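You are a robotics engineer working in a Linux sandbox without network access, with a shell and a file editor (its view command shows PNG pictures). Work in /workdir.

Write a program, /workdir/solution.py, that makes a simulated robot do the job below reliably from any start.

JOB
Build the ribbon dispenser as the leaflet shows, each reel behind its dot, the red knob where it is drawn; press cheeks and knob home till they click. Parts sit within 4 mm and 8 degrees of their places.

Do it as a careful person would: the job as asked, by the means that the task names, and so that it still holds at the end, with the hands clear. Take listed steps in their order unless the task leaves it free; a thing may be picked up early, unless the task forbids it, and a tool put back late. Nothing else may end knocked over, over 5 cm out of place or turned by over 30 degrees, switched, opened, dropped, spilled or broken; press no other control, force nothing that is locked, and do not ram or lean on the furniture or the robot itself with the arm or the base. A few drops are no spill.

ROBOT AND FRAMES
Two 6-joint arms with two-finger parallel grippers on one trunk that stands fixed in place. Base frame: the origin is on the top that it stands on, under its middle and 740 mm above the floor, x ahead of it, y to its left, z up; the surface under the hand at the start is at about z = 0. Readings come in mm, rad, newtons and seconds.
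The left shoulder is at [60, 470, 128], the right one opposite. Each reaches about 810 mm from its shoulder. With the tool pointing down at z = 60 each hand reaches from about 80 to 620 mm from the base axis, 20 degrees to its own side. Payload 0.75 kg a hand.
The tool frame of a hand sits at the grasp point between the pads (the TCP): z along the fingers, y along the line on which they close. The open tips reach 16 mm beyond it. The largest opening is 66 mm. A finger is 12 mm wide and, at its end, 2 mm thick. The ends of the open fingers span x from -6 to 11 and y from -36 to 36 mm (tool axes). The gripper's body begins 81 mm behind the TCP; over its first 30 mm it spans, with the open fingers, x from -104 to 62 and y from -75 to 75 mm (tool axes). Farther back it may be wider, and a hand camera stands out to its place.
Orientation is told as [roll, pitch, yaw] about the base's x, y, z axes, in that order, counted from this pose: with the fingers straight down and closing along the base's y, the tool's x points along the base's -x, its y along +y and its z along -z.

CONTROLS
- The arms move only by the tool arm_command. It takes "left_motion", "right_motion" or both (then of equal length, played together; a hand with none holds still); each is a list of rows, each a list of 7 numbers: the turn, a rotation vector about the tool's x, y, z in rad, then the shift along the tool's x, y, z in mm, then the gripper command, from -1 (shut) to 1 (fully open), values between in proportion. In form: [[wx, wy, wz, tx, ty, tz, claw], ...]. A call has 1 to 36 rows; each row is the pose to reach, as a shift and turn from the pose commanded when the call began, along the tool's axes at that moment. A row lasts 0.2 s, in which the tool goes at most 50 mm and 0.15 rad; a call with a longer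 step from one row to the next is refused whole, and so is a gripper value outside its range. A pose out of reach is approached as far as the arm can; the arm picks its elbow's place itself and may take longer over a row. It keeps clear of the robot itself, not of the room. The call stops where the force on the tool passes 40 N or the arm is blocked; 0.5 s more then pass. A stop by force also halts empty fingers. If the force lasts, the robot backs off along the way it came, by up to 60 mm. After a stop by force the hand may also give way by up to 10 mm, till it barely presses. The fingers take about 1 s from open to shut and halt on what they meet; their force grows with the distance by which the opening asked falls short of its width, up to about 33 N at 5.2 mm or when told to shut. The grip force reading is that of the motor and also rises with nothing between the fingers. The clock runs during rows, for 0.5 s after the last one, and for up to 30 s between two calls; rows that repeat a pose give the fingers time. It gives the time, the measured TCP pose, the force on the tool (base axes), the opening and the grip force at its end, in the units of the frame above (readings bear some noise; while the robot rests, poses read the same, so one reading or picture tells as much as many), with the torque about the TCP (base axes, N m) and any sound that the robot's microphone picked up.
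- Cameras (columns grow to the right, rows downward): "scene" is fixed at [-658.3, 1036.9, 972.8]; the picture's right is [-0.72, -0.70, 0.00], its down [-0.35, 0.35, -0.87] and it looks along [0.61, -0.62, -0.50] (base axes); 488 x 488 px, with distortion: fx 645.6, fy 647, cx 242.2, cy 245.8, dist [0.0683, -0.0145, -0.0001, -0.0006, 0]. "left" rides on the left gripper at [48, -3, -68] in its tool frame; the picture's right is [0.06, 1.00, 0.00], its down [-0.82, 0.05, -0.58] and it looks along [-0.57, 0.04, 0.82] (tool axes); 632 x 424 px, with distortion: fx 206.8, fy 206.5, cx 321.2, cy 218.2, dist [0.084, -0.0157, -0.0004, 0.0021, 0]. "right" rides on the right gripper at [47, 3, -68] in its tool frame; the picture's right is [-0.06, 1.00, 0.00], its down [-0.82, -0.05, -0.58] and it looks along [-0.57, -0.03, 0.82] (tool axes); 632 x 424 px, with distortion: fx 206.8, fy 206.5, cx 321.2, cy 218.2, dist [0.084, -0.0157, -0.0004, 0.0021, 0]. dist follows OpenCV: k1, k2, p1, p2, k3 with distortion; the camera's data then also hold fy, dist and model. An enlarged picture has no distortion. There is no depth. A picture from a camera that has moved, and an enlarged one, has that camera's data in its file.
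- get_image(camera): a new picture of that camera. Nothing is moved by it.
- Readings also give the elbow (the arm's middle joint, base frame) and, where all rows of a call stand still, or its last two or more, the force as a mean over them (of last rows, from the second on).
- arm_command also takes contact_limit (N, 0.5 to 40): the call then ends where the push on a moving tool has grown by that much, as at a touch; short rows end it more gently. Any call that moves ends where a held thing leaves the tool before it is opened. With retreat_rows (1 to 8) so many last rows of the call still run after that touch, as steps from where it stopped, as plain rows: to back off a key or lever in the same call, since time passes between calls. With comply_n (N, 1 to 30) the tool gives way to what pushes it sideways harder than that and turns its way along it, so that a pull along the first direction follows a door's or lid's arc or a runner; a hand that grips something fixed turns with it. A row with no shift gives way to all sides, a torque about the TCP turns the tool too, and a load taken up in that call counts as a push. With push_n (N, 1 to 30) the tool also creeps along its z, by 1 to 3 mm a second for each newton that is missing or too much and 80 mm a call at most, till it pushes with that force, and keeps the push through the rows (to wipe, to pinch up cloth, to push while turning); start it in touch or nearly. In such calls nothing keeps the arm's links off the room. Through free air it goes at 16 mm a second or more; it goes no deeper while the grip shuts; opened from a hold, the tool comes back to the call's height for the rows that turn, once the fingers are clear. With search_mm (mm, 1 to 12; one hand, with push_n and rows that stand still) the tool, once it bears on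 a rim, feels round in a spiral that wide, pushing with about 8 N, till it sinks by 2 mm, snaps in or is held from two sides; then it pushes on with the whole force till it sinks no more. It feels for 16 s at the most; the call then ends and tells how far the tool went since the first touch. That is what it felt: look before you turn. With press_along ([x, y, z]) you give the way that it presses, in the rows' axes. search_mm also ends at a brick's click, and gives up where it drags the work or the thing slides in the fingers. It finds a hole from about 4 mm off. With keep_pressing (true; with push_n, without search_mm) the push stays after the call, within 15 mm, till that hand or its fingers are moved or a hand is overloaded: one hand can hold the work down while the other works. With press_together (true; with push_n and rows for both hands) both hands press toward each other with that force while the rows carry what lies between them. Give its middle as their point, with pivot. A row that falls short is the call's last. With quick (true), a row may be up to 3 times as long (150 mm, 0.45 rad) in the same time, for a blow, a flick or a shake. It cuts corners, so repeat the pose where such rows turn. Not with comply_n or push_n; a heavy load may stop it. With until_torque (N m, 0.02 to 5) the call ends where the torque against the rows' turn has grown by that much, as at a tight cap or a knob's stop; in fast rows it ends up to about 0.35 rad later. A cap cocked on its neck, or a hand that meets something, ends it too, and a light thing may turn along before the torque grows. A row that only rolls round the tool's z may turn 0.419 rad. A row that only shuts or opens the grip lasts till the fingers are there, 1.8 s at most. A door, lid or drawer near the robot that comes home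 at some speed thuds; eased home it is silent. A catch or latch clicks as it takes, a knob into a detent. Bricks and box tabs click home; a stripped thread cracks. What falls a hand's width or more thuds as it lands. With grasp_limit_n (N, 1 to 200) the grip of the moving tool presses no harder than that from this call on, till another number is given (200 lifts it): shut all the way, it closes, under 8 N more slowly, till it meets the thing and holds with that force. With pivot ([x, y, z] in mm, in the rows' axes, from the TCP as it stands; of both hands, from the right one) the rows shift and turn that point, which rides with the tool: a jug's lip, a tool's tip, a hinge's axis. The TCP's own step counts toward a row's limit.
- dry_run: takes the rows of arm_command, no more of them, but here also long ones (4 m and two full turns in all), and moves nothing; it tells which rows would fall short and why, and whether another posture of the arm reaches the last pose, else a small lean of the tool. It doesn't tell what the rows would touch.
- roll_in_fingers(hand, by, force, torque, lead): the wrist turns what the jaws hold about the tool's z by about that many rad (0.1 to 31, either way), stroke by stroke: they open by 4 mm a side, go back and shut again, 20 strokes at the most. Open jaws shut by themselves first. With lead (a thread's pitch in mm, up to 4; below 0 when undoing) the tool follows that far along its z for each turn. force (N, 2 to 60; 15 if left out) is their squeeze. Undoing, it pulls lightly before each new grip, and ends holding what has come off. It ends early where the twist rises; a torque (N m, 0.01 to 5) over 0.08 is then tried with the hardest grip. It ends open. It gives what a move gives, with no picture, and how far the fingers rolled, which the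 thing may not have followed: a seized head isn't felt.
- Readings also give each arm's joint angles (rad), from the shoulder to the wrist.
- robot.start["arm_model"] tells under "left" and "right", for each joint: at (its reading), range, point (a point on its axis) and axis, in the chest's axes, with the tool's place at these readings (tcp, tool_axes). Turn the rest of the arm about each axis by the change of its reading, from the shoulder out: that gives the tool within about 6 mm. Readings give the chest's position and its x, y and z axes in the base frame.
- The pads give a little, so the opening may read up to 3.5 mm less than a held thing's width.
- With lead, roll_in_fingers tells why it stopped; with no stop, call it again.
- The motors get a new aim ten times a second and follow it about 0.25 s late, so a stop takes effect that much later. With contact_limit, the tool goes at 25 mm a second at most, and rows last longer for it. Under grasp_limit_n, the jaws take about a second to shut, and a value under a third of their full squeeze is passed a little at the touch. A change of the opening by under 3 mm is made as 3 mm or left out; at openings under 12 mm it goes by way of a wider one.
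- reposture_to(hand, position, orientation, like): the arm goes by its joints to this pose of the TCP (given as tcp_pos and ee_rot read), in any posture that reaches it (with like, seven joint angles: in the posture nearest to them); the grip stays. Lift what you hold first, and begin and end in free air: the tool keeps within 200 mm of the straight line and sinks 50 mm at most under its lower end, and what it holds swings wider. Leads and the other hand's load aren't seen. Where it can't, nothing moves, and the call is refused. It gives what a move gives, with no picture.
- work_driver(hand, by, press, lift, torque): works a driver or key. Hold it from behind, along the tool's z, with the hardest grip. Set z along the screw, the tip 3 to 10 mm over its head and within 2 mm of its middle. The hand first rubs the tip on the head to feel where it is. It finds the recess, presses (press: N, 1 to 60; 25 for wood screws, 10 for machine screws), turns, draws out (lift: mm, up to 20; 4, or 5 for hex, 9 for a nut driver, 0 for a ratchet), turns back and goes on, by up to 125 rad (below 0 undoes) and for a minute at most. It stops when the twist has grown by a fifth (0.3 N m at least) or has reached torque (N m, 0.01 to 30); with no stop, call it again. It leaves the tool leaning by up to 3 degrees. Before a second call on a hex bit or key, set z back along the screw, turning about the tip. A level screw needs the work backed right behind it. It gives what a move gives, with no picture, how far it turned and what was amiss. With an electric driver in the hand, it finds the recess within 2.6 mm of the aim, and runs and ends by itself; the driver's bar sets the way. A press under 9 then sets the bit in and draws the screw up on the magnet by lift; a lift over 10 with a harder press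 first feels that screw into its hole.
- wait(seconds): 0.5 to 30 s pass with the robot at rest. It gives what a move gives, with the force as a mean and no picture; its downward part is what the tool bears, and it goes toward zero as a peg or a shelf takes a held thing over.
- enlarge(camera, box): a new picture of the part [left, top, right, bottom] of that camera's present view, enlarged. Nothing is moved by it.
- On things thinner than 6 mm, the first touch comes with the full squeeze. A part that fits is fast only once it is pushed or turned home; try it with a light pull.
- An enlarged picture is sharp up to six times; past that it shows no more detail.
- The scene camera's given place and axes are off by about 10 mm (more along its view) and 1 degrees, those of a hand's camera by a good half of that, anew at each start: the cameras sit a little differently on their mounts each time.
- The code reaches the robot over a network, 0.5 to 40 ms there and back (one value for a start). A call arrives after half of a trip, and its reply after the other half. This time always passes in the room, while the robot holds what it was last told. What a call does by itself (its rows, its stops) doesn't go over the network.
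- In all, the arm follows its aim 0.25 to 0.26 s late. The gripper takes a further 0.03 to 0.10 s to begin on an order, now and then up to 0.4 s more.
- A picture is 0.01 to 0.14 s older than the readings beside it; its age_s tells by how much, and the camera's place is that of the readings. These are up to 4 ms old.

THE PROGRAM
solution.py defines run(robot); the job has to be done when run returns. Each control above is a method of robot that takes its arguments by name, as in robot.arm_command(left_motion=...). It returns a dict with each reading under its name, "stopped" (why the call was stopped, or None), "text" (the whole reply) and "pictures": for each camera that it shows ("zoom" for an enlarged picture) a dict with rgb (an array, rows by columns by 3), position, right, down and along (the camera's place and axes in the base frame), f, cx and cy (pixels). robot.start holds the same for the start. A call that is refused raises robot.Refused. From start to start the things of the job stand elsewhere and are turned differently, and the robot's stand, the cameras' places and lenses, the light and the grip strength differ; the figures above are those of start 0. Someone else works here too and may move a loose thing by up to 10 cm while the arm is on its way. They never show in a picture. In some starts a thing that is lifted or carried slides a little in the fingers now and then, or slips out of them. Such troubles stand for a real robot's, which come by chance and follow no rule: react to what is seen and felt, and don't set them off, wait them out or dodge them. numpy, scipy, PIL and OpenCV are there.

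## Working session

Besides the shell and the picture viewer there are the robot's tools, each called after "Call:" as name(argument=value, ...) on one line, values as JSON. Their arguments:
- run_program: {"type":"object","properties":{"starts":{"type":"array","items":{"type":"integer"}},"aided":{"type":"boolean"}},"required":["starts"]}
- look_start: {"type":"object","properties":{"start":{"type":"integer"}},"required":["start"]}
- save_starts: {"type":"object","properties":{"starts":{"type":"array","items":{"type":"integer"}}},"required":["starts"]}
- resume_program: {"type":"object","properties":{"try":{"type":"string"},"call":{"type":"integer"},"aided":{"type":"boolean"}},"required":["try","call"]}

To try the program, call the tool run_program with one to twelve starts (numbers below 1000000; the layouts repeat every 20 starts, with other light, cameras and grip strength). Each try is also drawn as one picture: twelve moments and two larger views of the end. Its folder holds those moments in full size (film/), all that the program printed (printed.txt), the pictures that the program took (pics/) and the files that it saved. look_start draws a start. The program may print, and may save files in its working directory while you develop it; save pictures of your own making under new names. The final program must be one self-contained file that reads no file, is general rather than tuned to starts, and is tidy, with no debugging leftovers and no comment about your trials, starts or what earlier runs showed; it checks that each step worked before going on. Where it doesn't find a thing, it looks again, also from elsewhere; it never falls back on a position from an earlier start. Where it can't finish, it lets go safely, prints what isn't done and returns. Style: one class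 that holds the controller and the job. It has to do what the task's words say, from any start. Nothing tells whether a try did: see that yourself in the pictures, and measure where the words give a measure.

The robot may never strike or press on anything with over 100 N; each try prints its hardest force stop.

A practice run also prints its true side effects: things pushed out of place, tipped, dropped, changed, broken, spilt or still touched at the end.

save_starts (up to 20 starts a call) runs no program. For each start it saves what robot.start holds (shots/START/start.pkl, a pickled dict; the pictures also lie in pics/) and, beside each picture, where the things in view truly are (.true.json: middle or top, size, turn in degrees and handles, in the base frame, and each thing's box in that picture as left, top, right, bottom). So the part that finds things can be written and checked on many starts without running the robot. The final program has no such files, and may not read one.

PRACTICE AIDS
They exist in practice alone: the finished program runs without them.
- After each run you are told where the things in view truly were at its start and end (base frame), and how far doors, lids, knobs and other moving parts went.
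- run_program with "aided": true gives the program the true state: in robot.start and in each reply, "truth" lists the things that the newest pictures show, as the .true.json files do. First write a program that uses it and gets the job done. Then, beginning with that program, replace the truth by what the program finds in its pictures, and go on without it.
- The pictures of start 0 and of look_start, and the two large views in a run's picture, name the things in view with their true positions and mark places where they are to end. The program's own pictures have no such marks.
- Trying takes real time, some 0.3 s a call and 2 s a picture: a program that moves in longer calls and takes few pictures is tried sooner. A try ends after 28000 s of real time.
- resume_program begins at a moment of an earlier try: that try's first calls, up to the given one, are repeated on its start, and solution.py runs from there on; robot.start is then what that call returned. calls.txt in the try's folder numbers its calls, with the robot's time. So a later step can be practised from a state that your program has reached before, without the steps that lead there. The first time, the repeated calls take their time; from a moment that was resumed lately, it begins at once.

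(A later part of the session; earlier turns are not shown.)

```bash
cd /workdir/dev && cat ctl.py
```

```text
from grips import *
#<<
# ---------------------------------------------------------------- the robot and the job

SIGHT = unit([-0.14, 0, 1])                               # the clearest line of sight, in tool axes
HAND_POINTS = np.array([(x, y, z) for x in (-35, 15, 62) for y in range(-75, 76, 25) for z in (-81, -111)]
                       + [(x, y, z) for x, z in ((-104, -100), (-104, -150), (-70, -90), (58, -62), (38, -62))
                          for y in (-25, 0, 25)], float)
STIFFNESS = np.array([100.0, 280, 280, 60, 80, 20])       # of the joints, N m / rad
CARRY_HEIGHT, OPEN, TURNING_X = 140.0, 66.0, 212.0
MOST_SETBACKS = 6


class Setback(Exception):
    """A step did not go as it should."""


def new_part(name, form, tint, seat):
    """A part: its seat on the base, its pose T while it lies loose and known, where to look for it
    first, whether it has been taken, is on its seat and has yet to click, and the grips that failed on it."""
    return Record(name=name, form=form, tint=tint, seat=seat, T=None, taken=False, placed=False, failed=[],
                  near=np.array([420.0, -210 if form is REEL else 130, 0]), unclicked=form is CHEEK or form is KNOB)


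def on_axle(x):
    return frame((x, MIDLINE, SLOT_FLOOR + HOLE_HEIGHT), turn(EY * 90 * DEG))


def read_pose(reply, name):
    return frame(reply[name + '_tcp_pos'], tool_axes(*reply[name + '_ee_rot'][::-1]))


class Dispenser:
    """Drives both arms and builds the ribbon dispenser."""

    def __init__(self, robot):
        self.robot = robot
        start = robot.start
        chest = frame(start['chest position'], np.array(start['chest axes']).T)
        self.arms = []
        for name, side in (('left', 1), ('right', -1)):
            chain, read = arm_chain(start['arm_model'][name], chest), read_pose(start, name)
            mount = inv(read) @ camera_pose(start['pictures'][name])
            self.arms.append(Record(name=name, side=side, chain=chain, true=chain, errors=np.zeros(18), aim=read,
                                    bias=np.zeros(6), adrift=False, opening=OPEN, mount=mount, lens=mount, held=None,
                                    wide=make_view(start['pictures'][name], None)))
        self.left, self.right = self.arms
        self.clicks = 0
        self.note(start)
        self.sightings, self.rests, self.surveys = [], [], 0
        self.base = self.station = None
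        self.limits = []
        self.cheeks = [new_part(end + ' cheek', CHEEK, 'brown', frame((x, MIDLINE, SLOT_FLOOR)))
                       for end, x in (('pink', -SLOT_X), ('purple', SLOT_X))]
        self.reels = [new_part(colour + ' reel', REEL, colour, on_axle(x)) for colour, x in zip(COLOURS, POCKET_X)]
        self.rod = new_part('rod', ROD, 'beech', on_axle(-SLOT_X - 5))
        self.knob = new_part('knob', KNOB, 'red', on_axle(SLOT_X + 6))
        self.parts = self.cheeks + self.reels + [self.rod, self.knob]

    # ------------------------------------------------------------ moving

    def note(self, reply):
        for arm in self.arms:
            angles = np.array(reply[arm.name + '_joint angles'])[JOINTS]
            arm.q = joints_for(arm.chain, read_pose(reply, arm.name), angles, bounded=False)[0]
            arm.width = reply[arm.name + '_width']
            arm.force = np.array(reply[arm.name + '_ft_force'], float)
        self.clicks += any(word in reply['text'].partition('heard')[2] for word in ('snap', 'click'))
        self.reply = reply

    def hand(self, arm):
        return forward(arm.true, arm.q)[0]

    def play(self, *courses, **options):
        """Plays (arm, joint aims) courses of equal length. Returns whether they ran to their end."""
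        for first in range(0, len(courses[0][1]), 36):
            motions = {}
            for arm, course in courses:
                back, rows = inv(arm.aim), []
                for q in course[first:first + 36]:
                    arm.aim = forward(arm.chain, q)[0]
                    step = back @ arm.aim
                    rows.append([*turn_of(step).tolist(), *step[:3, 3].tolist(), arm.opening / 33 - 1])
                motions[arm.name + '_motion'] = rows
            try:
                self.note(self.robot.arm_command(**motions, **options))
                stopped = self.reply['stopped'] or 'out of reach' in self.reply['text']
            except self.robot.Refused:
                stopped = True
            if stopped or 'push_n' in options:
                for arm, _ in courses:
                    arm.aim, arm.goal, arm.adrift = read_pose(self.reply, arm.name), np.zeros(6), True
            if 'left the tool' in (self.reply['stopped'] or ''):
                raise Setback('a part has slipped from the fingers')
            if stopped:
                return False
        return True

    def follow(self, arm, path, rest=2, **options):
        """Leads the arm along joint angles, aiming past each by most of the joints' friction."""
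        self.reset_aim(arm)
        reach = np.linalg.norm((forward(arm.true, path[-1])[0][:3, 3] - arm.true.points[0])[:2])
        friction = np.array([3.0, 0.02 * reach, 5.0, 0.5, 0.0, 3.5]) / 1000
        course, sense, turned = [], np.zeros(6), arm.q.copy()
        for q in path:
            moved = np.abs(q - turned) > 8e-4
            sense, turned = np.where(moved, np.sign(q - turned), sense), np.where(moved, q, turned)
            course.append(q + arm.bias + friction * sense)
        arm.goal = path[-1]
        return self.play((arm, self.spaced(arm, course + [course[-1]] * rest + [path[-1] + arm.bias])), **options)

    def spaced(self, arm, course):
        """The course, with aims put in where a step would be too long for a row."""
        aims, here = [self.aimed(arm)], arm.aim
        for q in course:
            last, here = here, forward(arm.chain, q)[0]
            step = twist_between(last, here)
            count = 1 + int(max(np.linalg.norm(step[:3]) / 0.135, np.linalg.norm(step[3:]) / 45))
            aims += list(np.linspace(aims[-1], q, count + 1)[1:])
        return aims[1:]

    def aimed(self, arm):
        return joints_for(arm.chain, arm.aim, arm.q, bounded=False)[0]

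    def path(self, arm, q0, q1, step):
        """Joint angles that take the tool along a straight line, step mm a row, easing in and out."""
        a, b = forward(arm.true, q0)[0], forward(arm.true, q1)[0]
        length = max(np.linalg.norm(b[:3, 3] - a[:3, 3]), 330 * np.abs(q1 - q0).max(),
                     330 * np.linalg.norm(twist_between(a, b)[:3]))
        count = int(np.ceil(1.3 * length / step + 0.01))
        t = np.arange(1, count + 1) / count
        path = []
        for share in 0.55 * t + 0.45 * t * t * (3 - 2 * t):
            q = q0 + share * (q1 - q0)
            T = frame(a[:3, 3] + share * (b[:3, 3] - a[:3, 3]), forward(arm.true, q)[0][:3, :3])
            path.append(joints_for(arm.true, T, q)[0])
        return path[:-1] + [q1]

    def move(self, arm, *poses, step=20.0, **options):
        """Moves the tool straight to each pose in turn, in the posture that it has."""
        path = [arm.q]
        for T in poses:
            path += self.path(arm, path[-1], joints_for(arm.true, T, path[-1])[0], step)
        return self.follow(arm, path[1:], **options)

    def travel(self, arm, T, height=CARRY_HEIGHT):
        """Moves the tool up, across and down to a pose."""
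        here, goal = self.hand(arm), posture_for(arm.true, T)[0]
        stops = [goal]
        if np.linalg.norm((T - here)[:2, 3]) > 30 or np.abs(goal - arm.q).max() > 0.4:
            stops = [self.raised(arm, arm.q, height), self.raised(arm, goal, height), goal]
        path = [arm.q]
        for q in stops:
            if np.abs(q - path[-1]).max() > 1e-3 or q is goal:
                path += self.path(arm, path[-1], q, 28.0)
        if not self.follow(arm, path[1:]):
            raise Setback('the %s arm was stopped on its way' % arm.name)

    def raised(self, arm, q, height):
        """Joint angles with the tool lifted to a height, and drawn in as far as that needs."""
        T = forward(arm.true, q)[0]
        if T[2, 3] >= height:
            return q
        inward = unit((arm.true.points[0] - T[:3, 3]) * [1, 1, 0])
        for back in range(0, 90, 10):
            lifted, miss = joints_for(arm.true, shifted(T, (height - T[2, 3]) * EZ + back * inward), q)
            if miss < 1:
                break
        return lifted

    def settle(self, arm, T, within=1.2, tries=6):
        """Corrects the aim till the readings put the tool at a pose. Returns the miss that is left."""
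        goal = joints_for(arm.true, T, arm.q)[0]
        for _ in range(tries):
            if np.abs(arm.goal - goal).max() < 1e-3:
                arm.bias = np.clip(arm.bias + 0.6 * np.clip(goal - arm.q, -0.015, 0.015), -0.04, 0.04)
            if self.miss(arm, T) < within:
                break
            self.follow(arm, self.path(arm, arm.q, goal, 10.0))
        return self.miss(arm, T)

    def creep(self, arm, T):
        """Moves the tool to a pose nearby, and corrects the next aim by what it has missed."""
        went = self.move(arm, T, step=6)
        if went:
            arm.bias = np.clip(arm.bias + 0.55 * np.clip(arm.goal - arm.q, -0.008, 0.008), -0.05, 0.05)
        return went

    def miss(self, arm, T):
        return float(np.linalg.norm(twist_between(self.hand(arm), T) * [60, 60, 60, 1, 1, 1]))

    def still(self, arm, rows):
        return arm, [self.aimed(arm)] * rows

    def open_to(self, arm, opening, **options):
        arm.opening = float(opening)
        self.play(self.still(arm, 2), **options)

    def along(self, arm, way):
        """A true direction, as the arm's own controls count it in its tool's axes."""
        ahead = joints_for(arm.true, shifted(self.hand(arm), 5 * way), arm.q, bounded=False)[0]
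        return unit((inv(forward(arm.chain, arm.q)[0]) @ forward(arm.chain, ahead)[0])[:3, 3]).tolist()

    def retreat(self, arm, shift):
        """Shifts the aim straight, from wherever it is."""
        length = np.linalg.norm(shift)
        way, count = np.array(self.along(arm, unit(shift))), int(length / 8) + 1
        rows = [[0, 0, 0, *(way * length * min(1, (i + 1) / count)).tolist(), arm.opening / 33 - 1] for i in range(count + 1)]
        self.note(self.robot.arm_command(**{arm.name + '_motion': rows}))
        arm.aim, arm.goal, arm.adrift = read_pose(self.reply, arm.name), np.zeros(6), True

    def reset_aim(self, arm):
        """Makes the commanded pose known again, if a call has shifted it."""
        if arm.adrift:
            aim = forward(arm.chain, arm.q + arm.bias)[0]
            angles = Rotation.from_matrix(aim[:3, :3] @ tool_axes()).as_euler('xyz')
            try:
                self.note(self.robot.reposture_to(hand=arm.name, position=aim[:3, 3].tolist(), orientation=angles.tolist(),
                                                  like=list(self.reply[arm.name + '_joint angles'])))
            except self.robot.Refused:
                return
            arm.aim, arm.adrift = aim, False

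    def give(self, arm, force):
        """How far (mm) the tool gives way to a force."""
        J = forward(arm.true, arm.q)[1][3:]
        return J @ (J.T @ force / 1000 / STIFFNESS)

    def lean(self, *pushes):
        """For each (arm, pose, force) the aim goes to the pose and on by what makes that force."""
        courses = []
        for arm, T, force in pushes:
            goal = joints_for(arm.true, T, arm.q)[0]
            torque = forward(arm.true, goal)[1][3:].T @ force / 1000
            first = self.aimed(arm)
            last = goal + arm.bias + torque / STIFFNESS
            courses.append((arm, [first + share * (last - first) for share in (0.25, 0.5, 0.75, 1, 1, 1)]))
            arm.goal = np.zeros(6)
        return self.play(*courses)

    def room(self, arm, q):
        """How far (mm) the arm is from meeting the robot's own body."""
        T = forward(arm.chain, q)[0]
        wrist = apply(T, -200 * EZ)
        forearm = wrist + 150 * unit((arm.chain.points[0] - wrist) * [1, 1, 0])
        return min(np.hypot(*apply(T, HAND_POINTS)[:, :2].T).min() - 85, np.hypot(*wrist[:2]) - 178,
                   np.hypot(*forearm[:2]) - 150, np.hypot(wrist[0], wrist[2] - 128) - 178)

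    def strain(self, arm, T, floor=12.0):
        """How awkward a tool pose is for an arm: 0 if easy, infinite if it is not to be had."""
        q, miss = posture_for(arm.true, T)
        room = self.room(arm, q)
        if miss > 0.5 or room < 0 or apply(T, HAND_POINTS)[:, 2].min() < floor:
            return np.inf
        return (max(0.0, 1.0 - q[2]) * 3 + max(0.0, 0.6 - abs(q[4])) * 4 + max(0.0, q[4] - 1.6) * 4
                + max(0.0, abs(q[5]) - 2.5) * 3 + max(0.0, 25 - room) / 15)

    def park(self, arm):
        T = frame((230, arm.side * 400, 210), tool_axes(0, -10 * DEG))
        if np.linalg.norm((T - self.hand(arm))[:3, 3]) > 40:
            self.travel(arm, T)

    def other(self, arm):
        return self.right if arm is self.left else self.left

    # ------------------------------------------------------------ seeing

    def look(self, arm, points=None, margin=12.0):
        """A picture from the hand's camera, enlarged to the given points and a margin (mm) round them."""
        if points is None:
            picture = self.robot.get_image(camera=arm.name)['pictures'][arm.name]
        else:
            wide = arm.wide
            wide.camera = body(None, self.hand(arm) @ arm.lens)
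            around = np.reshape(points, (-1, 1, 3)) + margin * np.vstack([np.eye(3), -np.eye(3)])
            uv = np.clip(project(wide, around.reshape(-1, 3)), 0, wide.size)
            half = wide.size / 2 * np.clip((np.ptp(uv, axis=0) / wide.size).max(), 1 / 6, 0.98)
            middle = np.clip((uv.min(0) + uv.max(0)) / 2, half, wide.size - half)
            box = np.r_[middle - half, middle + half].tolist()
            picture = self.robot.enlarge(camera=arm.name, box=box)['pictures']['zoom']
        arm.q = joints_for(arm.chain, camera_pose(picture) @ inv(arm.mount), arm.q, bounded=False)[0]
        hand = body(None, self.hand(arm))
        view = make_view(picture, body(None, arm.lens, parent=hand))
        view.arm, view.q, view.hand, view.fingers = arm, arm.q, hand, fingers(FINGER, arm.width, hand)
        return view

    def viewpoint(self, arm, target, distance, axes):
        """The tool pose with these axes from which the camera sees a point well."""
        return frame(np.asarray(target, float) - axes @ (arm.lens[:3, 3] + distance * SIGHT), axes)

    def outward(self, arm, target, swing=0.0, pitch=0.0, roll=0.0):
        """Tool axes that face from the arm's shoulder to a point, swung, pitched and rolled (degrees)."""
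        yaw = heading(np.asarray(target) - arm.true.points[0])
        return turn(EZ * yaw) @ turn(EY * -pitch * DEG + EX * roll * DEG) @ tool_axes(swing * DEG)

    def locate_lens(self, arm):
        """Finds where the camera truly sits on the hand, from the open fingers in its picture."""
        for _ in range(2):
            view = self.look(arm, apply(self.hand(arm), [(0, y, z) for y in (-40, 40) for z in (20, -15)]), 8)
            view.camera = body(None, np.eye(4), 0.6 * DEG, (6, 6, 12), parent=body(None, arm.mount))
            pair = fingers(FINGER_OUTLINE, arm.width, None)
            search(view, pair, view.camera, grid(None, None, None, (15, 1.5), (15, 1.5), (40, 2.5)))
            fit([view], pair, blurs=(2, 1, 0.5, 0.25))
            if min(finger.match for finger in pair) < 0.7:
                return False
            arm.lens = world(view.camera)
            if min(finger.seen for finger in pair) > 54:
                break
        return True

    def views_of_base(self, arm):
        return sum(s.arm is arm for s in self.sightings)

    def base_points(self):
        return apply(self.base, [(x, y, DECK) for x in (-120, 120) for y in (-48, 48)])

    def fitted(self, base, but=None):
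        return [body(part.form, base @ part.seat) for part in self.parts if part.placed and part is not but]

    def in_hands(self):
        return [body(arm.held.part.form, self.hand(arm) @ arm.held.T) for arm in self.arms if arm.held]

    def sight_base(self, arm, wide=False, held=False):
        """Looks for the base from where the arm is. Unless the hand holds it, the sighting also teaches
        the arm's errors."""
        count = self.views_of_base(arm)
        slack = (5.0, 3.0, 2.0)[count] * DEG if count < 3 else 0.6 * DEG
        view = self.look(arm, None if wide or self.base is None else self.base_points(), 10 + 500 * slack)
        for guess in [self.base] * (count >= 3) + base_guesses(view)[:3]:
            hiding = view.fingers + self.fitted(guess) + self.in_hands()
            base = track_base(view, guess, hiding) if guess is self.base else fit_base(view, guess, hiding, slack)
            if base.match > 0.66 and base.seen > 150 or guess is self.base and base.match > 0.75 and base.seen > 50:
                break
        else:
            return False
        if held:
            self.base = base.T
            return True
        if not self.rests or self.rests[-1] is None:
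            self.rests[-1:] = [level(base.T)]
        elif apart(base.T, self.rests[-1]) > 3 + 600 * slack:
            self.rests.append(level(base.T))
        relative = inv(view.hand.T) @ base.T
        weight = np.linalg.inv(base.cov + np.diag(np.r_[[0.1 * DEG] * 3, [0.4] * 3] ** 2))
        self.sightings.append(Record(arm=arm, q=view.q, relative=relative, weight=weight,
                                     rest=len(self.rests) - 1, tried=False))
        calibrate(self.arms, self.sightings, self.rests)
        self.base = forward(arm.true, view.q)[0] @ relative
        return True

    def base_touched(self):
        if self.rests[-1] is not None:
            self.rests.append(None)

    def find_base(self, arm=None):
        """Finds the base: where it was, and else all over the table."""
        if self.base is not None:
            arm = arm or min(self.arms, key=lambda a: np.linalg.norm((self.hand(a) - self.base)[:2, 3]))
            if np.linalg.norm((self.hand(arm) - self.base)[:2, 3]) < 150 and self.sight_base(arm):
                return arm
            self.park(self.other(arm))
            for pitch, swing in ((10, 0), (25, 40), (25, -40), (40, 0)):
                T = self.viewpoint(arm, self.base[:3, 3], 290, self.outward(arm, self.base[:3, 3], swing, pitch))
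                if self.strain(arm, T) < np.inf:
                    self.travel(arm, T)
                    if self.sight_base(arm) or self.sight_base(arm, wide=True):
                        return arm
        for x, y, swing in ((250, 60, 0), (250, 220, 0), (300, 60, 50), (220, 100, -50), (380, 200, 0)):
            for arm in self.arms[::-1]:
                target = (x, arm.side * y, 0)
                T = self.viewpoint(arm, target, 350, self.outward(arm, target, swing * arm.side, 15))
                if self.strain(arm, T) < np.inf and not arm.held:
                    self.park(self.other(arm))
                    self.travel(arm, T)
                    if self.sight_base(arm, wide=True):
                        return arm
        raise Setback('the base is not to be seen')

    def learn_arm(self, arm, wanted=6):
        """Looks at the base from several sides, to learn how far the arm is from its readings."""
        self.park(self.other(arm))
        for distance, swing, pitch, roll in ((270, 0, 15, 0), (250, 60, 15, 15), (220, 90, 0, -15), (250, -60, 15, -15),
                                             (220, -90, 5, 15), (230, 0, 38, 0), (280, 30, 30, 20), (280, -30, 30, -20),
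                                             (300, 70, 35, 0), (300, -70, 35, 0), (330, 0, 45, 0)):
            if self.views_of_base(arm) >= wanted:
                break
            middle = self.base[:3, 3] + DECK * EZ
            T = self.viewpoint(arm, middle, distance, self.outward(arm, middle, swing, pitch, roll))
            if self.strain(arm, T) < np.inf:
                self.travel(arm, T)
                if not self.sight_base(arm):
                    self.sight_base(arm, wide=True)

    def get_ready(self):
        for arm in sorted(self.arms, key=lambda a: -a.side * self.hand(a)[1, 3]):
            self.park(arm)
        for arm in self.arms:
            for yaw, x in ((0, 300), (-50, 260), (40, 300), (-90, 240)):
                self.travel(arm, frame((x, arm.side * 330, 190), tool_axes(arm.side * yaw * DEG)))
                if self.locate_lens(arm):
                    break
        self.learn_arm(self.find_base())
        self.learn_arm(self.right)

    # ------------------------------------------------------------ the base

    def off_station(self):
        return apart(self.base, self.station)

    def shift_base(self):
        """Brings the base to the station. It is too heavy for a hand to carry, so it stays on the table."""
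        for _ in range(6):
            self.find_base()
            if self.off_station() < 15:
                return
            yaw, y = heading(self.base[:3, 0]), np.clip(self.base[1, 3], -40, 0)
            here, plans = level(self.base), []
            ends = [self.station, flat(TURNING_X, y, 0, heading(self.station[:3, 0])), flat(TURNING_X + 10, y, 0, yaw)]
            for arm in self.arms:
                for hold in base_grips(self.reels[0].placed):
                    first = self.strain(arm, here @ hold.T)
                    plans += [(hold.cost + 3 * i + max(first, self.strain(arm, end @ hold.T)), arm, hold, end)
                              for i, end in enumerate(ends) if first < np.inf and apart(end, here) > 15]
            cost, arm, hold, end = min(plans + [(np.inf,) * 4], key=lambda plan: plan[0])
            if cost == np.inf:
                raise Setback('the base is out of reach')
            self.learn_arm(arm)
            if self.grip_base(arm, hold):
                self.slide_base(arm, hold, end)
            self.open_to(arm, OPEN)
            self.move(arm, self.hover(arm, self.hand(arm), 70))
        raise Setback('the base could not be put in its place')

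    def grip_base(self, arm, hold):
        """Takes the base by its rails. Returns whether it has stayed where it was and is in the fingers."""
        arm.opening, before = OPEN, self.base
        self.travel(arm, self.hover(arm, self.base @ hold.T, 70))
        for height in (45, 14, 14):
            if not self.sight_base(arm) or apart(self.base, before) > 20:
                return False
            self.settle(arm, self.hover(arm, self.base @ hold.T, height), 1.2 if height < 20 else 5.0, 3)
        self.move(arm, self.base @ hold.T, step=8)
        self.settle(arm, self.base @ hold.T, 1.0, 3)
        self.base_touched()
        self.open_to(arm, 0)
        return -4 < arm.width - hold.width < 2.5

    def slide_base(self, arm, hold, end):
        """Slides the base to a pose, turning it where there is room. It trails the hand, which goes on by
        what the camera shows to be missing."""
        here, aim = level(self.base), end
        stops = [posture_for(arm.true, end @ hold.T)[0]]
        if abs(wrap(heading(end[:3, 0]) - heading(here[:3, 0]))) > 20 * DEG:
            stops[:0] = [joints_for(arm.true, shifted(T, (TURNING_X - T[0, 3]) * EX) @ hold.T, q)[0]
                         for T, q in ((here, arm.q), (end, stops[0]))]
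        path = [arm.q]
        for q in stops:
            path += self.path(arm, path[-1], q, 14)
        self.base, went = end, self.follow(arm, path[1:])
        for _ in range(4):
            seen = self.sight_base(arm, wide=True, held=True)
            log('slid', seen, tw(end, self.base), tw(aim @ hold.T, self.hand(arm)), arm.width, arm.force, self.reply[arm.name + '_moment'])
            if not went or not seen or not 5 < apart(end, self.base) < 90:
                break
            aim = nudged(aim, 0.9 * twist_between(level(self.base), end))
            went = self.move(arm, aim @ hold.T, step=8)
        if seen and apart(self.base @ hold.T, self.hand(arm)) < 90:
            self.move(arm, level(self.base) @ hold.T, step=8)

    def hover(self, arm, T, height):
        """A pose so much above T, drawn in as far as the arm needs."""
        q = self.raised(arm, posture_for(arm.true, T)[0], T[2, 3] + height)
        return forward(arm.true, q)[0]
```

```bash
cd /workdir/dev && sed -n 1,330p job.py
```

```text
#<<
    # ------------------------------------------------------------ finding the parts

    def surroundings(self, but=None):
        """The base and all parts whose places are known."""
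        return ([body(BASE, self.base)] + self.fitted(self.base, but)
                + [body(part.form, part.T) for part in self.parts if part.T is not None and part is not but])

    def spot(self, arm, parts, thorough):
        """Looks for parts from where the arm is."""
        wide = self.look(arm)
        for part in parts:
            known = self.surroundings()
            if part.form is ROD:
                self.spot_rod(arm, wide, known)
                continue
            for seed in seeds(wide, part, [thing for thing in known if thing.form is CHEEK], self.base, thorough)[:5]:
                if not hidden(seed[None], eye_of(wide), wide.fingers)[0]:
                    view = self.look(arm, seed, 50)
                    thing = locate(view, part, seed, view.fingers + known)
                    if thorough and thing.likeness < 0.75:
                        askew = locate(view, part, seed, view.fingers + known, True)
                        thing = askew if askew.likeness > max(thing.likeness, 0.68) else thing
                    log('spot', part.name, round(thing.likeness, 2), ps(thing.T))
                    if thing.likeness > 0.6 and apply(thing.T, part.form.edges[:, :3])[:, 0].max() < LEAFLET_X + 5:
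                        part.T = thing.T
                        break
        for part in parts:
            if part.T is not None and self.on_seat(part, inv(self.base) @ part.T):
                part.T, part.placed = None, True

    def rod_guesses(self, arm, wide, known):
        """Rough fits of the rod, each with the view that it was made in."""
        if self.rod.taken:
            yield locate_threaded_rod(wide, self.base @ self.rod.seat, wide.fingers + known), wide
        for patch in sorted(wood_patches(wide), key=lambda patch: np.linalg.norm(patch.T[:3, 3] - self.rod.near))[:3]:
            view = self.look(arm, patch.rim, 30)
            for guess in locate_rod(view, self.rod, patch, view.fingers + known)[:3]:
                yield guess, view

    def spot_rod(self, arm, wide, known):
        best = Record(likeness=0.55, T=None)
        for guess, view in self.rod_guesses(arm, wide, known):
            near = self.look(arm, apply(guess.T, [(0, 0, -10), (0, 0, 30)]), 25)
            search(near, [guess], guess, grid(None, None, None, (12, 1), (12, 1), None), near.fingers + known, 1.0)
            thing = refine([near, view], self.rod, guess.T, near.fingers + known, 1.5 * DEG, 4.0)
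            log('spot rod', round(thing.likeness, 2), ps(thing.T))
            best = max(best, thing, key=lambda t: t.likeness)
            if best.likeness > 0.8:
                break
        self.rod.T = best.T

    def survey(self, parts, enough=1):
        """Looks for parts from one lookout after another, the nearest to where they should be first, till
        enough of them are found."""
        near, taken = parts[0].near, any(part.taken for part in parts)
        spots = [(arm, np.array([x, arm.side * y, 10.0])) for arm in self.arms
                 for x, y in ((430, 210 - 80 * (arm is self.left)), (300, 60), (400, 40), (280, 250), (400, 380),
                              (170, 180), (250, 450))]
        lookouts = [(arm, target, 0) for arm, target in sorted(spots, key=lambda spot: np.linalg.norm((spot[1] - near)[:2]))]
        if taken:
            arms = sorted(self.arms, key=lambda arm: -arm.side * near[1])
            lookouts[:0] = [(arm, near * [1, 1, 0], swing) for swing in (0, 70, -70) for arm in arms][self.surveys % 3:][:3]
        for count, (arm, target, swing) in enumerate(lookouts):
            missing = [part for part in parts if part.T is None and not part.placed]
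            if len(parts) - len(missing) >= enough:
                return
            for axes in (tool_axes(swing * DEG, -15 * DEG), self.outward(arm, target, swing, 25), self.outward(arm, target, swing)):
                T = self.viewpoint(arm, target, 320, axes)
                if self.strain(arm, T) < np.inf and not arm.held:
                    self.park(self.other(arm))
                    arm.opening = OPEN
                    self.travel(arm, T)
                    self.surveys += 1
                    self.spot(arm, missing, taken or count > 1)
                    break

    def resight(self, arm, part):
        """Looks again at a loose part, which has to be about where it was."""
        view = self.look(arm, apply(part.T, part.form.edges[::5, :3]), 16)
        others, best = view.fingers + self.surroundings(part), Record(merit=0.6, T=None)
        for twists in (grid(None, None, None, (8, 1), (8, 1), None),
                       grid(None, None, (9 * DEG, 3 * DEG), (13.5, 1.5), (13.5, 1.5), (9, 3))):
            thing = body(part.form, part.T)
            search(view, [thing], thing, twists, others, 1.0)
            thing = refine([view], part, thing.T, others, np.array([1.5, 1.5, 3]) * DEG, (4, 4, 3), (1.2, 0.7, 0.35))
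            log('resight', round(thing.merit, 2), tw(part.T, thing.T))
            best = max(best, thing, key=lambda t: t.merit)
            if best.merit > 0.8:
                break
        part.near, part.T = part.T[:3, 3], best.T
        if part.T is None:
            raise Setback('the %s is not where it was' % part.name)

    # ------------------------------------------------------------ planning

    def access(self, arm, part, T, hold, others):
        """The easiest way to have the hand at a hold of a part that is at T: its cost, and the
        part's pose as that hold counts it."""
        outline = np.vstack([finger_points(min(hold.width + 8, OPEN)), HAND_POINTS])
        bottom = apply(T, part.form.edges[:, :3])[:, 2].min()
        best = Record(cost=np.inf)
        for likeness in likenesses(part.form):
            tool = T @ likeness @ hold.T
            if tool[2, 2] > -0.4:
                continue
            points = apply(tool, outline)
            if points[:, 2].min() < bottom or (points[:, 0] - 0.33 * points[:, 2]).max() > LEAFLET_X:
                continue
            room = min(clearance(points, others), clearance(points[-len(HAND_POINTS):], self.limits))
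            if room > 1:
                cost = (self.strain(arm, tool) + 2 * (1 + tool[2, 2]) + max(0.0, 4 - room) / 2
                        + 0.3 * max(0.0, tool[0, 0])
                        + 2 * sum(np.linalg.norm(twist_between(tool, old) * [40, 40, 40, 1, 1, 1]) < 12 for old in part.failed))
                if cost < best.cost:
                    cost += 2 * (self.strain(arm, self.backed(tool, 45)) == np.inf)
                    best = min(best, Record(cost=cost, T=T @ likeness), key=lambda way: way.cost)
        return best

    def stops(self, part, others):
        """Poses in which a part may be put down, on the free table round the base."""
        y = self.station[1, 3]
        for place in ((322, -40), (322, 40), (240, y + 185), (240, y - 185), (150, y + 140), (150, y - 140)):
            for stance, yaws in stances(part.form)[:2]:
                for yaw in yaws[::3]:
                    T = flat(*place, 0, yaw) @ frame(apply(stance, part.form.middle) * [-1, -1, 0]) @ stance
                    if clearance(apply(T, part.form.edges[:, :3]), others + self.limits) > 8:
                        yield T

    def route(self, part):
        """The best arm and hold to bring a part to its seat, or else to a stop on the way there."""
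        self.survey([part])
        if part.T is None:
            raise Setback('the %s is not to be seen lying loose' % part.name)
        others = self.surroundings(part)

        def open_ways(T, ways):
            found = [Record(arm=w.arm, hold=w.hold, start=w.end, end=self.access(w.arm, part, T, w.hold, others),
                            cost=w.cost) for w in ways]
            for way in found:
                way.cost += way.end.cost
            return sorted([way for way in found if way.cost < np.inf], key=lambda way: way.cost)

        ways = [Record(arm=arm, hold=hold, end=None, cost=hold.cost) for arm in self.arms for hold in grips(part.form)]
        takes, seat = open_ways(part.T, ways), self.base @ part.seat
        plans = [Record(final=True, **vars(way)) for way in open_ways(seat, takes)[:1]]
        if takes and not (plans and plans[0].cost < 7):
            fits = open_ways(seat, ways)
            for stop in self.stops(part, others):
                for way in open_ways(stop, takes)[:1]:
                    way.cost += 3 + min([onward.cost for onward in open_ways(stop, fits)] + [30])
                    plans.append(Record(final=False, **vars(way)))
        if not plans:
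            part.near, part.T = part.T[:3, 3], None
            raise Setback('the %s is out of reach' % part.name)
        return min(plans, key=lambda plan: plan.cost)

    # ------------------------------------------------------------ taking and holding

    def backed(self, T, distance):
        return T @ frame((0, 0, -distance))

    def take(self, part, plan, lift=25.0):
        """Takes a part and lifts it clear."""
        arm, hold, part.T = plan.arm, plan.hold, plan.start.T
        part.failed.append(part.T @ hold.T)
        self.park(self.other(arm))
        arm.opening = OPEN
        self.travel(arm, self.backed(part.T @ hold.T, 75))
        self.resight(arm, part)
        arm.opening = min(hold.width + 18, OPEN)
        self.move(arm, self.backed(part.T @ hold.T, 40))
        if self.settle(arm, self.backed(part.T @ hold.T, 40), 1.5, 3) > 10:
            raise Setback('the hand does not get to the %s' % part.name)
        self.resight(arm, part)
        part.taken, tool = True, part.T @ hold.T
        if not self.move(arm, self.backed(tool, 32), tool, step=10) or self.settle(arm, tool, 1.0, 3) > 5:
            raise Setback('the fingers do not get round the %s' % part.name)
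        slide = twist_between(inv(hold.T), inv(self.hand(arm)) @ part.T) * [0, 1, 0, 1, 0, 1]
        self.open_to(arm, 0)
        arm.held, part.T = Record(part=part, hold=hold, T=nudged(inv(hold.T), slide), setbacks=0), None
        self.check_grip(arm)
        if lift:
            self.move(arm, shifted(self.hand(arm), lift * EZ), step=10)
        self.check_held(arm)
        part.failed.pop()

    def gripping(self, arm):
        return -4.5 < arm.width - arm.held.hold.width < 2.5

    def check_grip(self, arm):
        if not self.gripping(arm):
            raise Setback('the %s is not in the fingers' % arm.held.part.name)

    def check_held(self, arm):
        """Sees how the part sits in the fingers."""
        self.check_grip(arm)
        part = arm.held.part
        view = self.look(arm, apply(self.hand(arm) @ arm.held.T, part.form.edges[::5, :3]), 12)
        others = view.fingers + self.surroundings(part)
        spread = (np.array([1, 2, 1]) * DEG, (2, 1, 2), (1.0, 0.5, 0.25), view.hand)
        thing = refine([view], part, arm.held.T, others, *spread)
        if thing.merit < 0.8:
            pad = body(None, np.eye(4), parent=body(None, frame(PAD_X * EX), parent=view.hand))
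            slid = body(part.form, frame(-PAD_X * EX) @ arm.held.T, parent=pad)
            search(view, [slid], pad, grid(None, (21 * DEG, 1.5 * DEG), None, (10, 1), None, (12, 1)), others, 1.0)
            slid = refine([view], part, inv(view.hand.T) @ world(slid), others, *spread)
            thing = slid if slid.merit > thing.merit + 0.12 else thing
        log('held', part.name, round(thing.merit, 2), tw(arm.held.T, thing.T))
        if thing.merit > 0.55:
            arm.held.T = thing.T
        if np.linalg.norm(turn_of(arm.held.T @ arm.held.hold.T)) > 8 * DEG:
            arm.held.hold = Record(T=inv(arm.held.T), width=arm.held.hold.width)

    def let_go(self, arm, room=8.0):
        """Opens the fingers by so much and backs off. Returns where the part was left."""
        T = self.hand(arm) @ arm.held.T
        self.open_to(arm, min(arm.held.hold.width + room, OPEN))
        arm.held = None
        self.back_off(arm)
        return T

    def back_off(self, arm, distance=60.0):
        if arm.adrift:
            self.retreat(arm, -distance * self.hand(arm)[:3, 2])
        else:
            self.move(arm, self.backed(self.hand(arm), distance))

    def set_down(self, arm, T):
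        part = arm.held.part
        self.travel(arm, shifted(T @ inv(arm.held.T), 25 * EZ))
        self.check_held(arm)
        tool = T @ inv(arm.held.T)
        self.settle(arm, shifted(tool, 10 * EZ), 1.5, 4)
        self.move(arm, shifted(tool, -1.0 * EZ), step=4)
        self.let_go(arm, 16)
        part.T = T

    def holding(self, arm, T):
        """The tool's pose with its part at T in the base's frame."""
        return self.base @ T @ inv(arm.held.T)

    def held_at(self, arm):
        """The held part's pose in the base's frame."""
        return inv(self.base) @ self.hand(arm) @ arm.held.T

    def see_base(self, arm):
        if not self.sight_base(arm) and not self.sight_base(arm, wide=True):
            raise Setback('the base is not where it was')

    def bring(self, arm, T, within=1.0):
        """Brings the held part to a pose in the base's frame, by a fresh look at both."""
        self.move(arm, self.holding(arm, T), step=12)
        self.check_held(arm)
        self.sight_base(arm)
        self.settle(arm, self.holding(arm, T), within)

    def put_aside(self, arm):
        """Puts down what the hand holds, if anything."""
        if not arm.held:
            return
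        part, hold = arm.held.part, arm.held.hold
        others = self.surroundings(part)
        end = min([self.access(arm, part, shifted(T, 3 * EZ), hold, others) for T in self.stops(part, others)]
                  + [Record(cost=np.inf)], key=lambda way: way.cost)
        if end.cost < np.inf:
            self.set_down(arm, end.T)
        else:
            self.travel(arm, frame((240, self.station[1, 3] + 190 * arm.side, 90), self.hand(arm)[:3, :3]))
            T = self.hand(arm) @ arm.held.T
            points = np.vstack([apply(T, part.form.edges[:, :3]), apply(self.hand(arm), finger_points(OPEN))])
            self.move(arm, shifted(self.hand(arm), (3 - points[:, 2].min()) * EZ), step=8)
            part.near = self.let_go(arm, 20)[:3, 3]

    def fetch(self, part, offset):
        """Takes a part and carries it near its seat. Returns the arm and the seat as its hold counts it."""
        for _ in range(4):
            arm = next((arm for arm in self.arms if arm.held and arm.held.part is part), None)
            if arm:
                end = self.access(arm, part, self.base @ part.seat, arm.held.hold, self.surroundings(part))
                if end.cost < np.inf:
                    seat, before = inv(self.base) @ end.T, self.base
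                    self.travel(arm, self.holding(arm, shifted(seat, offset)))
                    self.see_base(arm)
                    if apart(before, self.base) > 20:
                        raise Setback('the base has been moved')
                    self.check_held(arm)
                    return arm, seat
                self.put_aside(arm)
            plan = self.route(part)
            log('plan', part.name, plan.final, round(plan.cost, 2), plan.arm.name, plan.hold.width, ps(plan.start.T @ plan.hold.T), ps(plan.end.T @ plan.hold.T))
            self.take(part, plan)
            if not plan.final:
                self.set_down(plan.arm, plan.end.T)
        raise Setback('the %s cannot be brought to its place' % part.name)

    def on_seat(self, part, T):
        """Whether a pose in the base's frame is the part's seat; a cheek stands higher till it has clicked."""
        shift = (T - part.seat)[:3, 3] - (3 * EZ if part.form is CHEEK and part.unclicked else 0)
        reach = np.array([3.5, 3.5, 6 if part.form is CHEEK and part.unclicked else 3.5])
        lean = min(np.linalg.norm(turn_of(T @ likeness @ inv(part.seat))) for likeness in likenesses(part.form))
        return np.linalg.norm(shift / reach) < 1 and lean < 8 * DEG

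    def seated(self, view, part):
        """Whether a view shows the part on its seat."""
        others, base = view.fingers + self.surroundings(part), body(None, self.base)
        for raised in (0, 5) if part.form is CHEEK and part.unclicked else (0,):
            thing = refine([view], part, shifted(part.seat, raised * EZ), others, parent=base)
            log('seat', part.name, round(thing.likeness, 2), round(thing.merit, 2), tw(part.seat, thing.T))
            if thing.merit > 0.62 and self.on_seat(part, thing.T):
                return True
        return False

    def confirm(self, arm, part):
        self.sight_base(arm)
        if not self.seated(self.look(arm, apply(self.base @ part.seat, part.form.edges[::5, :3]), 14), part):
            raise Setback('the %s is not seen on its seat' % part.name)

    def inspect(self):
        """Looks over the parts on the base. Those that are not on their seats are to be fitted again."""
        doubtful = [part for part in self.parts if part.placed]
        middle = self.base[:3, 3] + 40 * EZ
        for swing, pitch in ((0, 25), (40, 15), (-40, 15)):
            for arm in self.arms:
                T = self.viewpoint(arm, middle, 260, self.outward(arm, middle, swing, pitch))
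                if doubtful and not arm.held and self.strain(arm, T) < np.inf:
                    self.park(self.other(arm))
                    self.travel(arm, T)
                    self.see_base(arm)
                    view = self.look(arm, apply(self.base, [(x, y, 40) for x in (-125, 125) for y in (-25, 30)]), 20)
```

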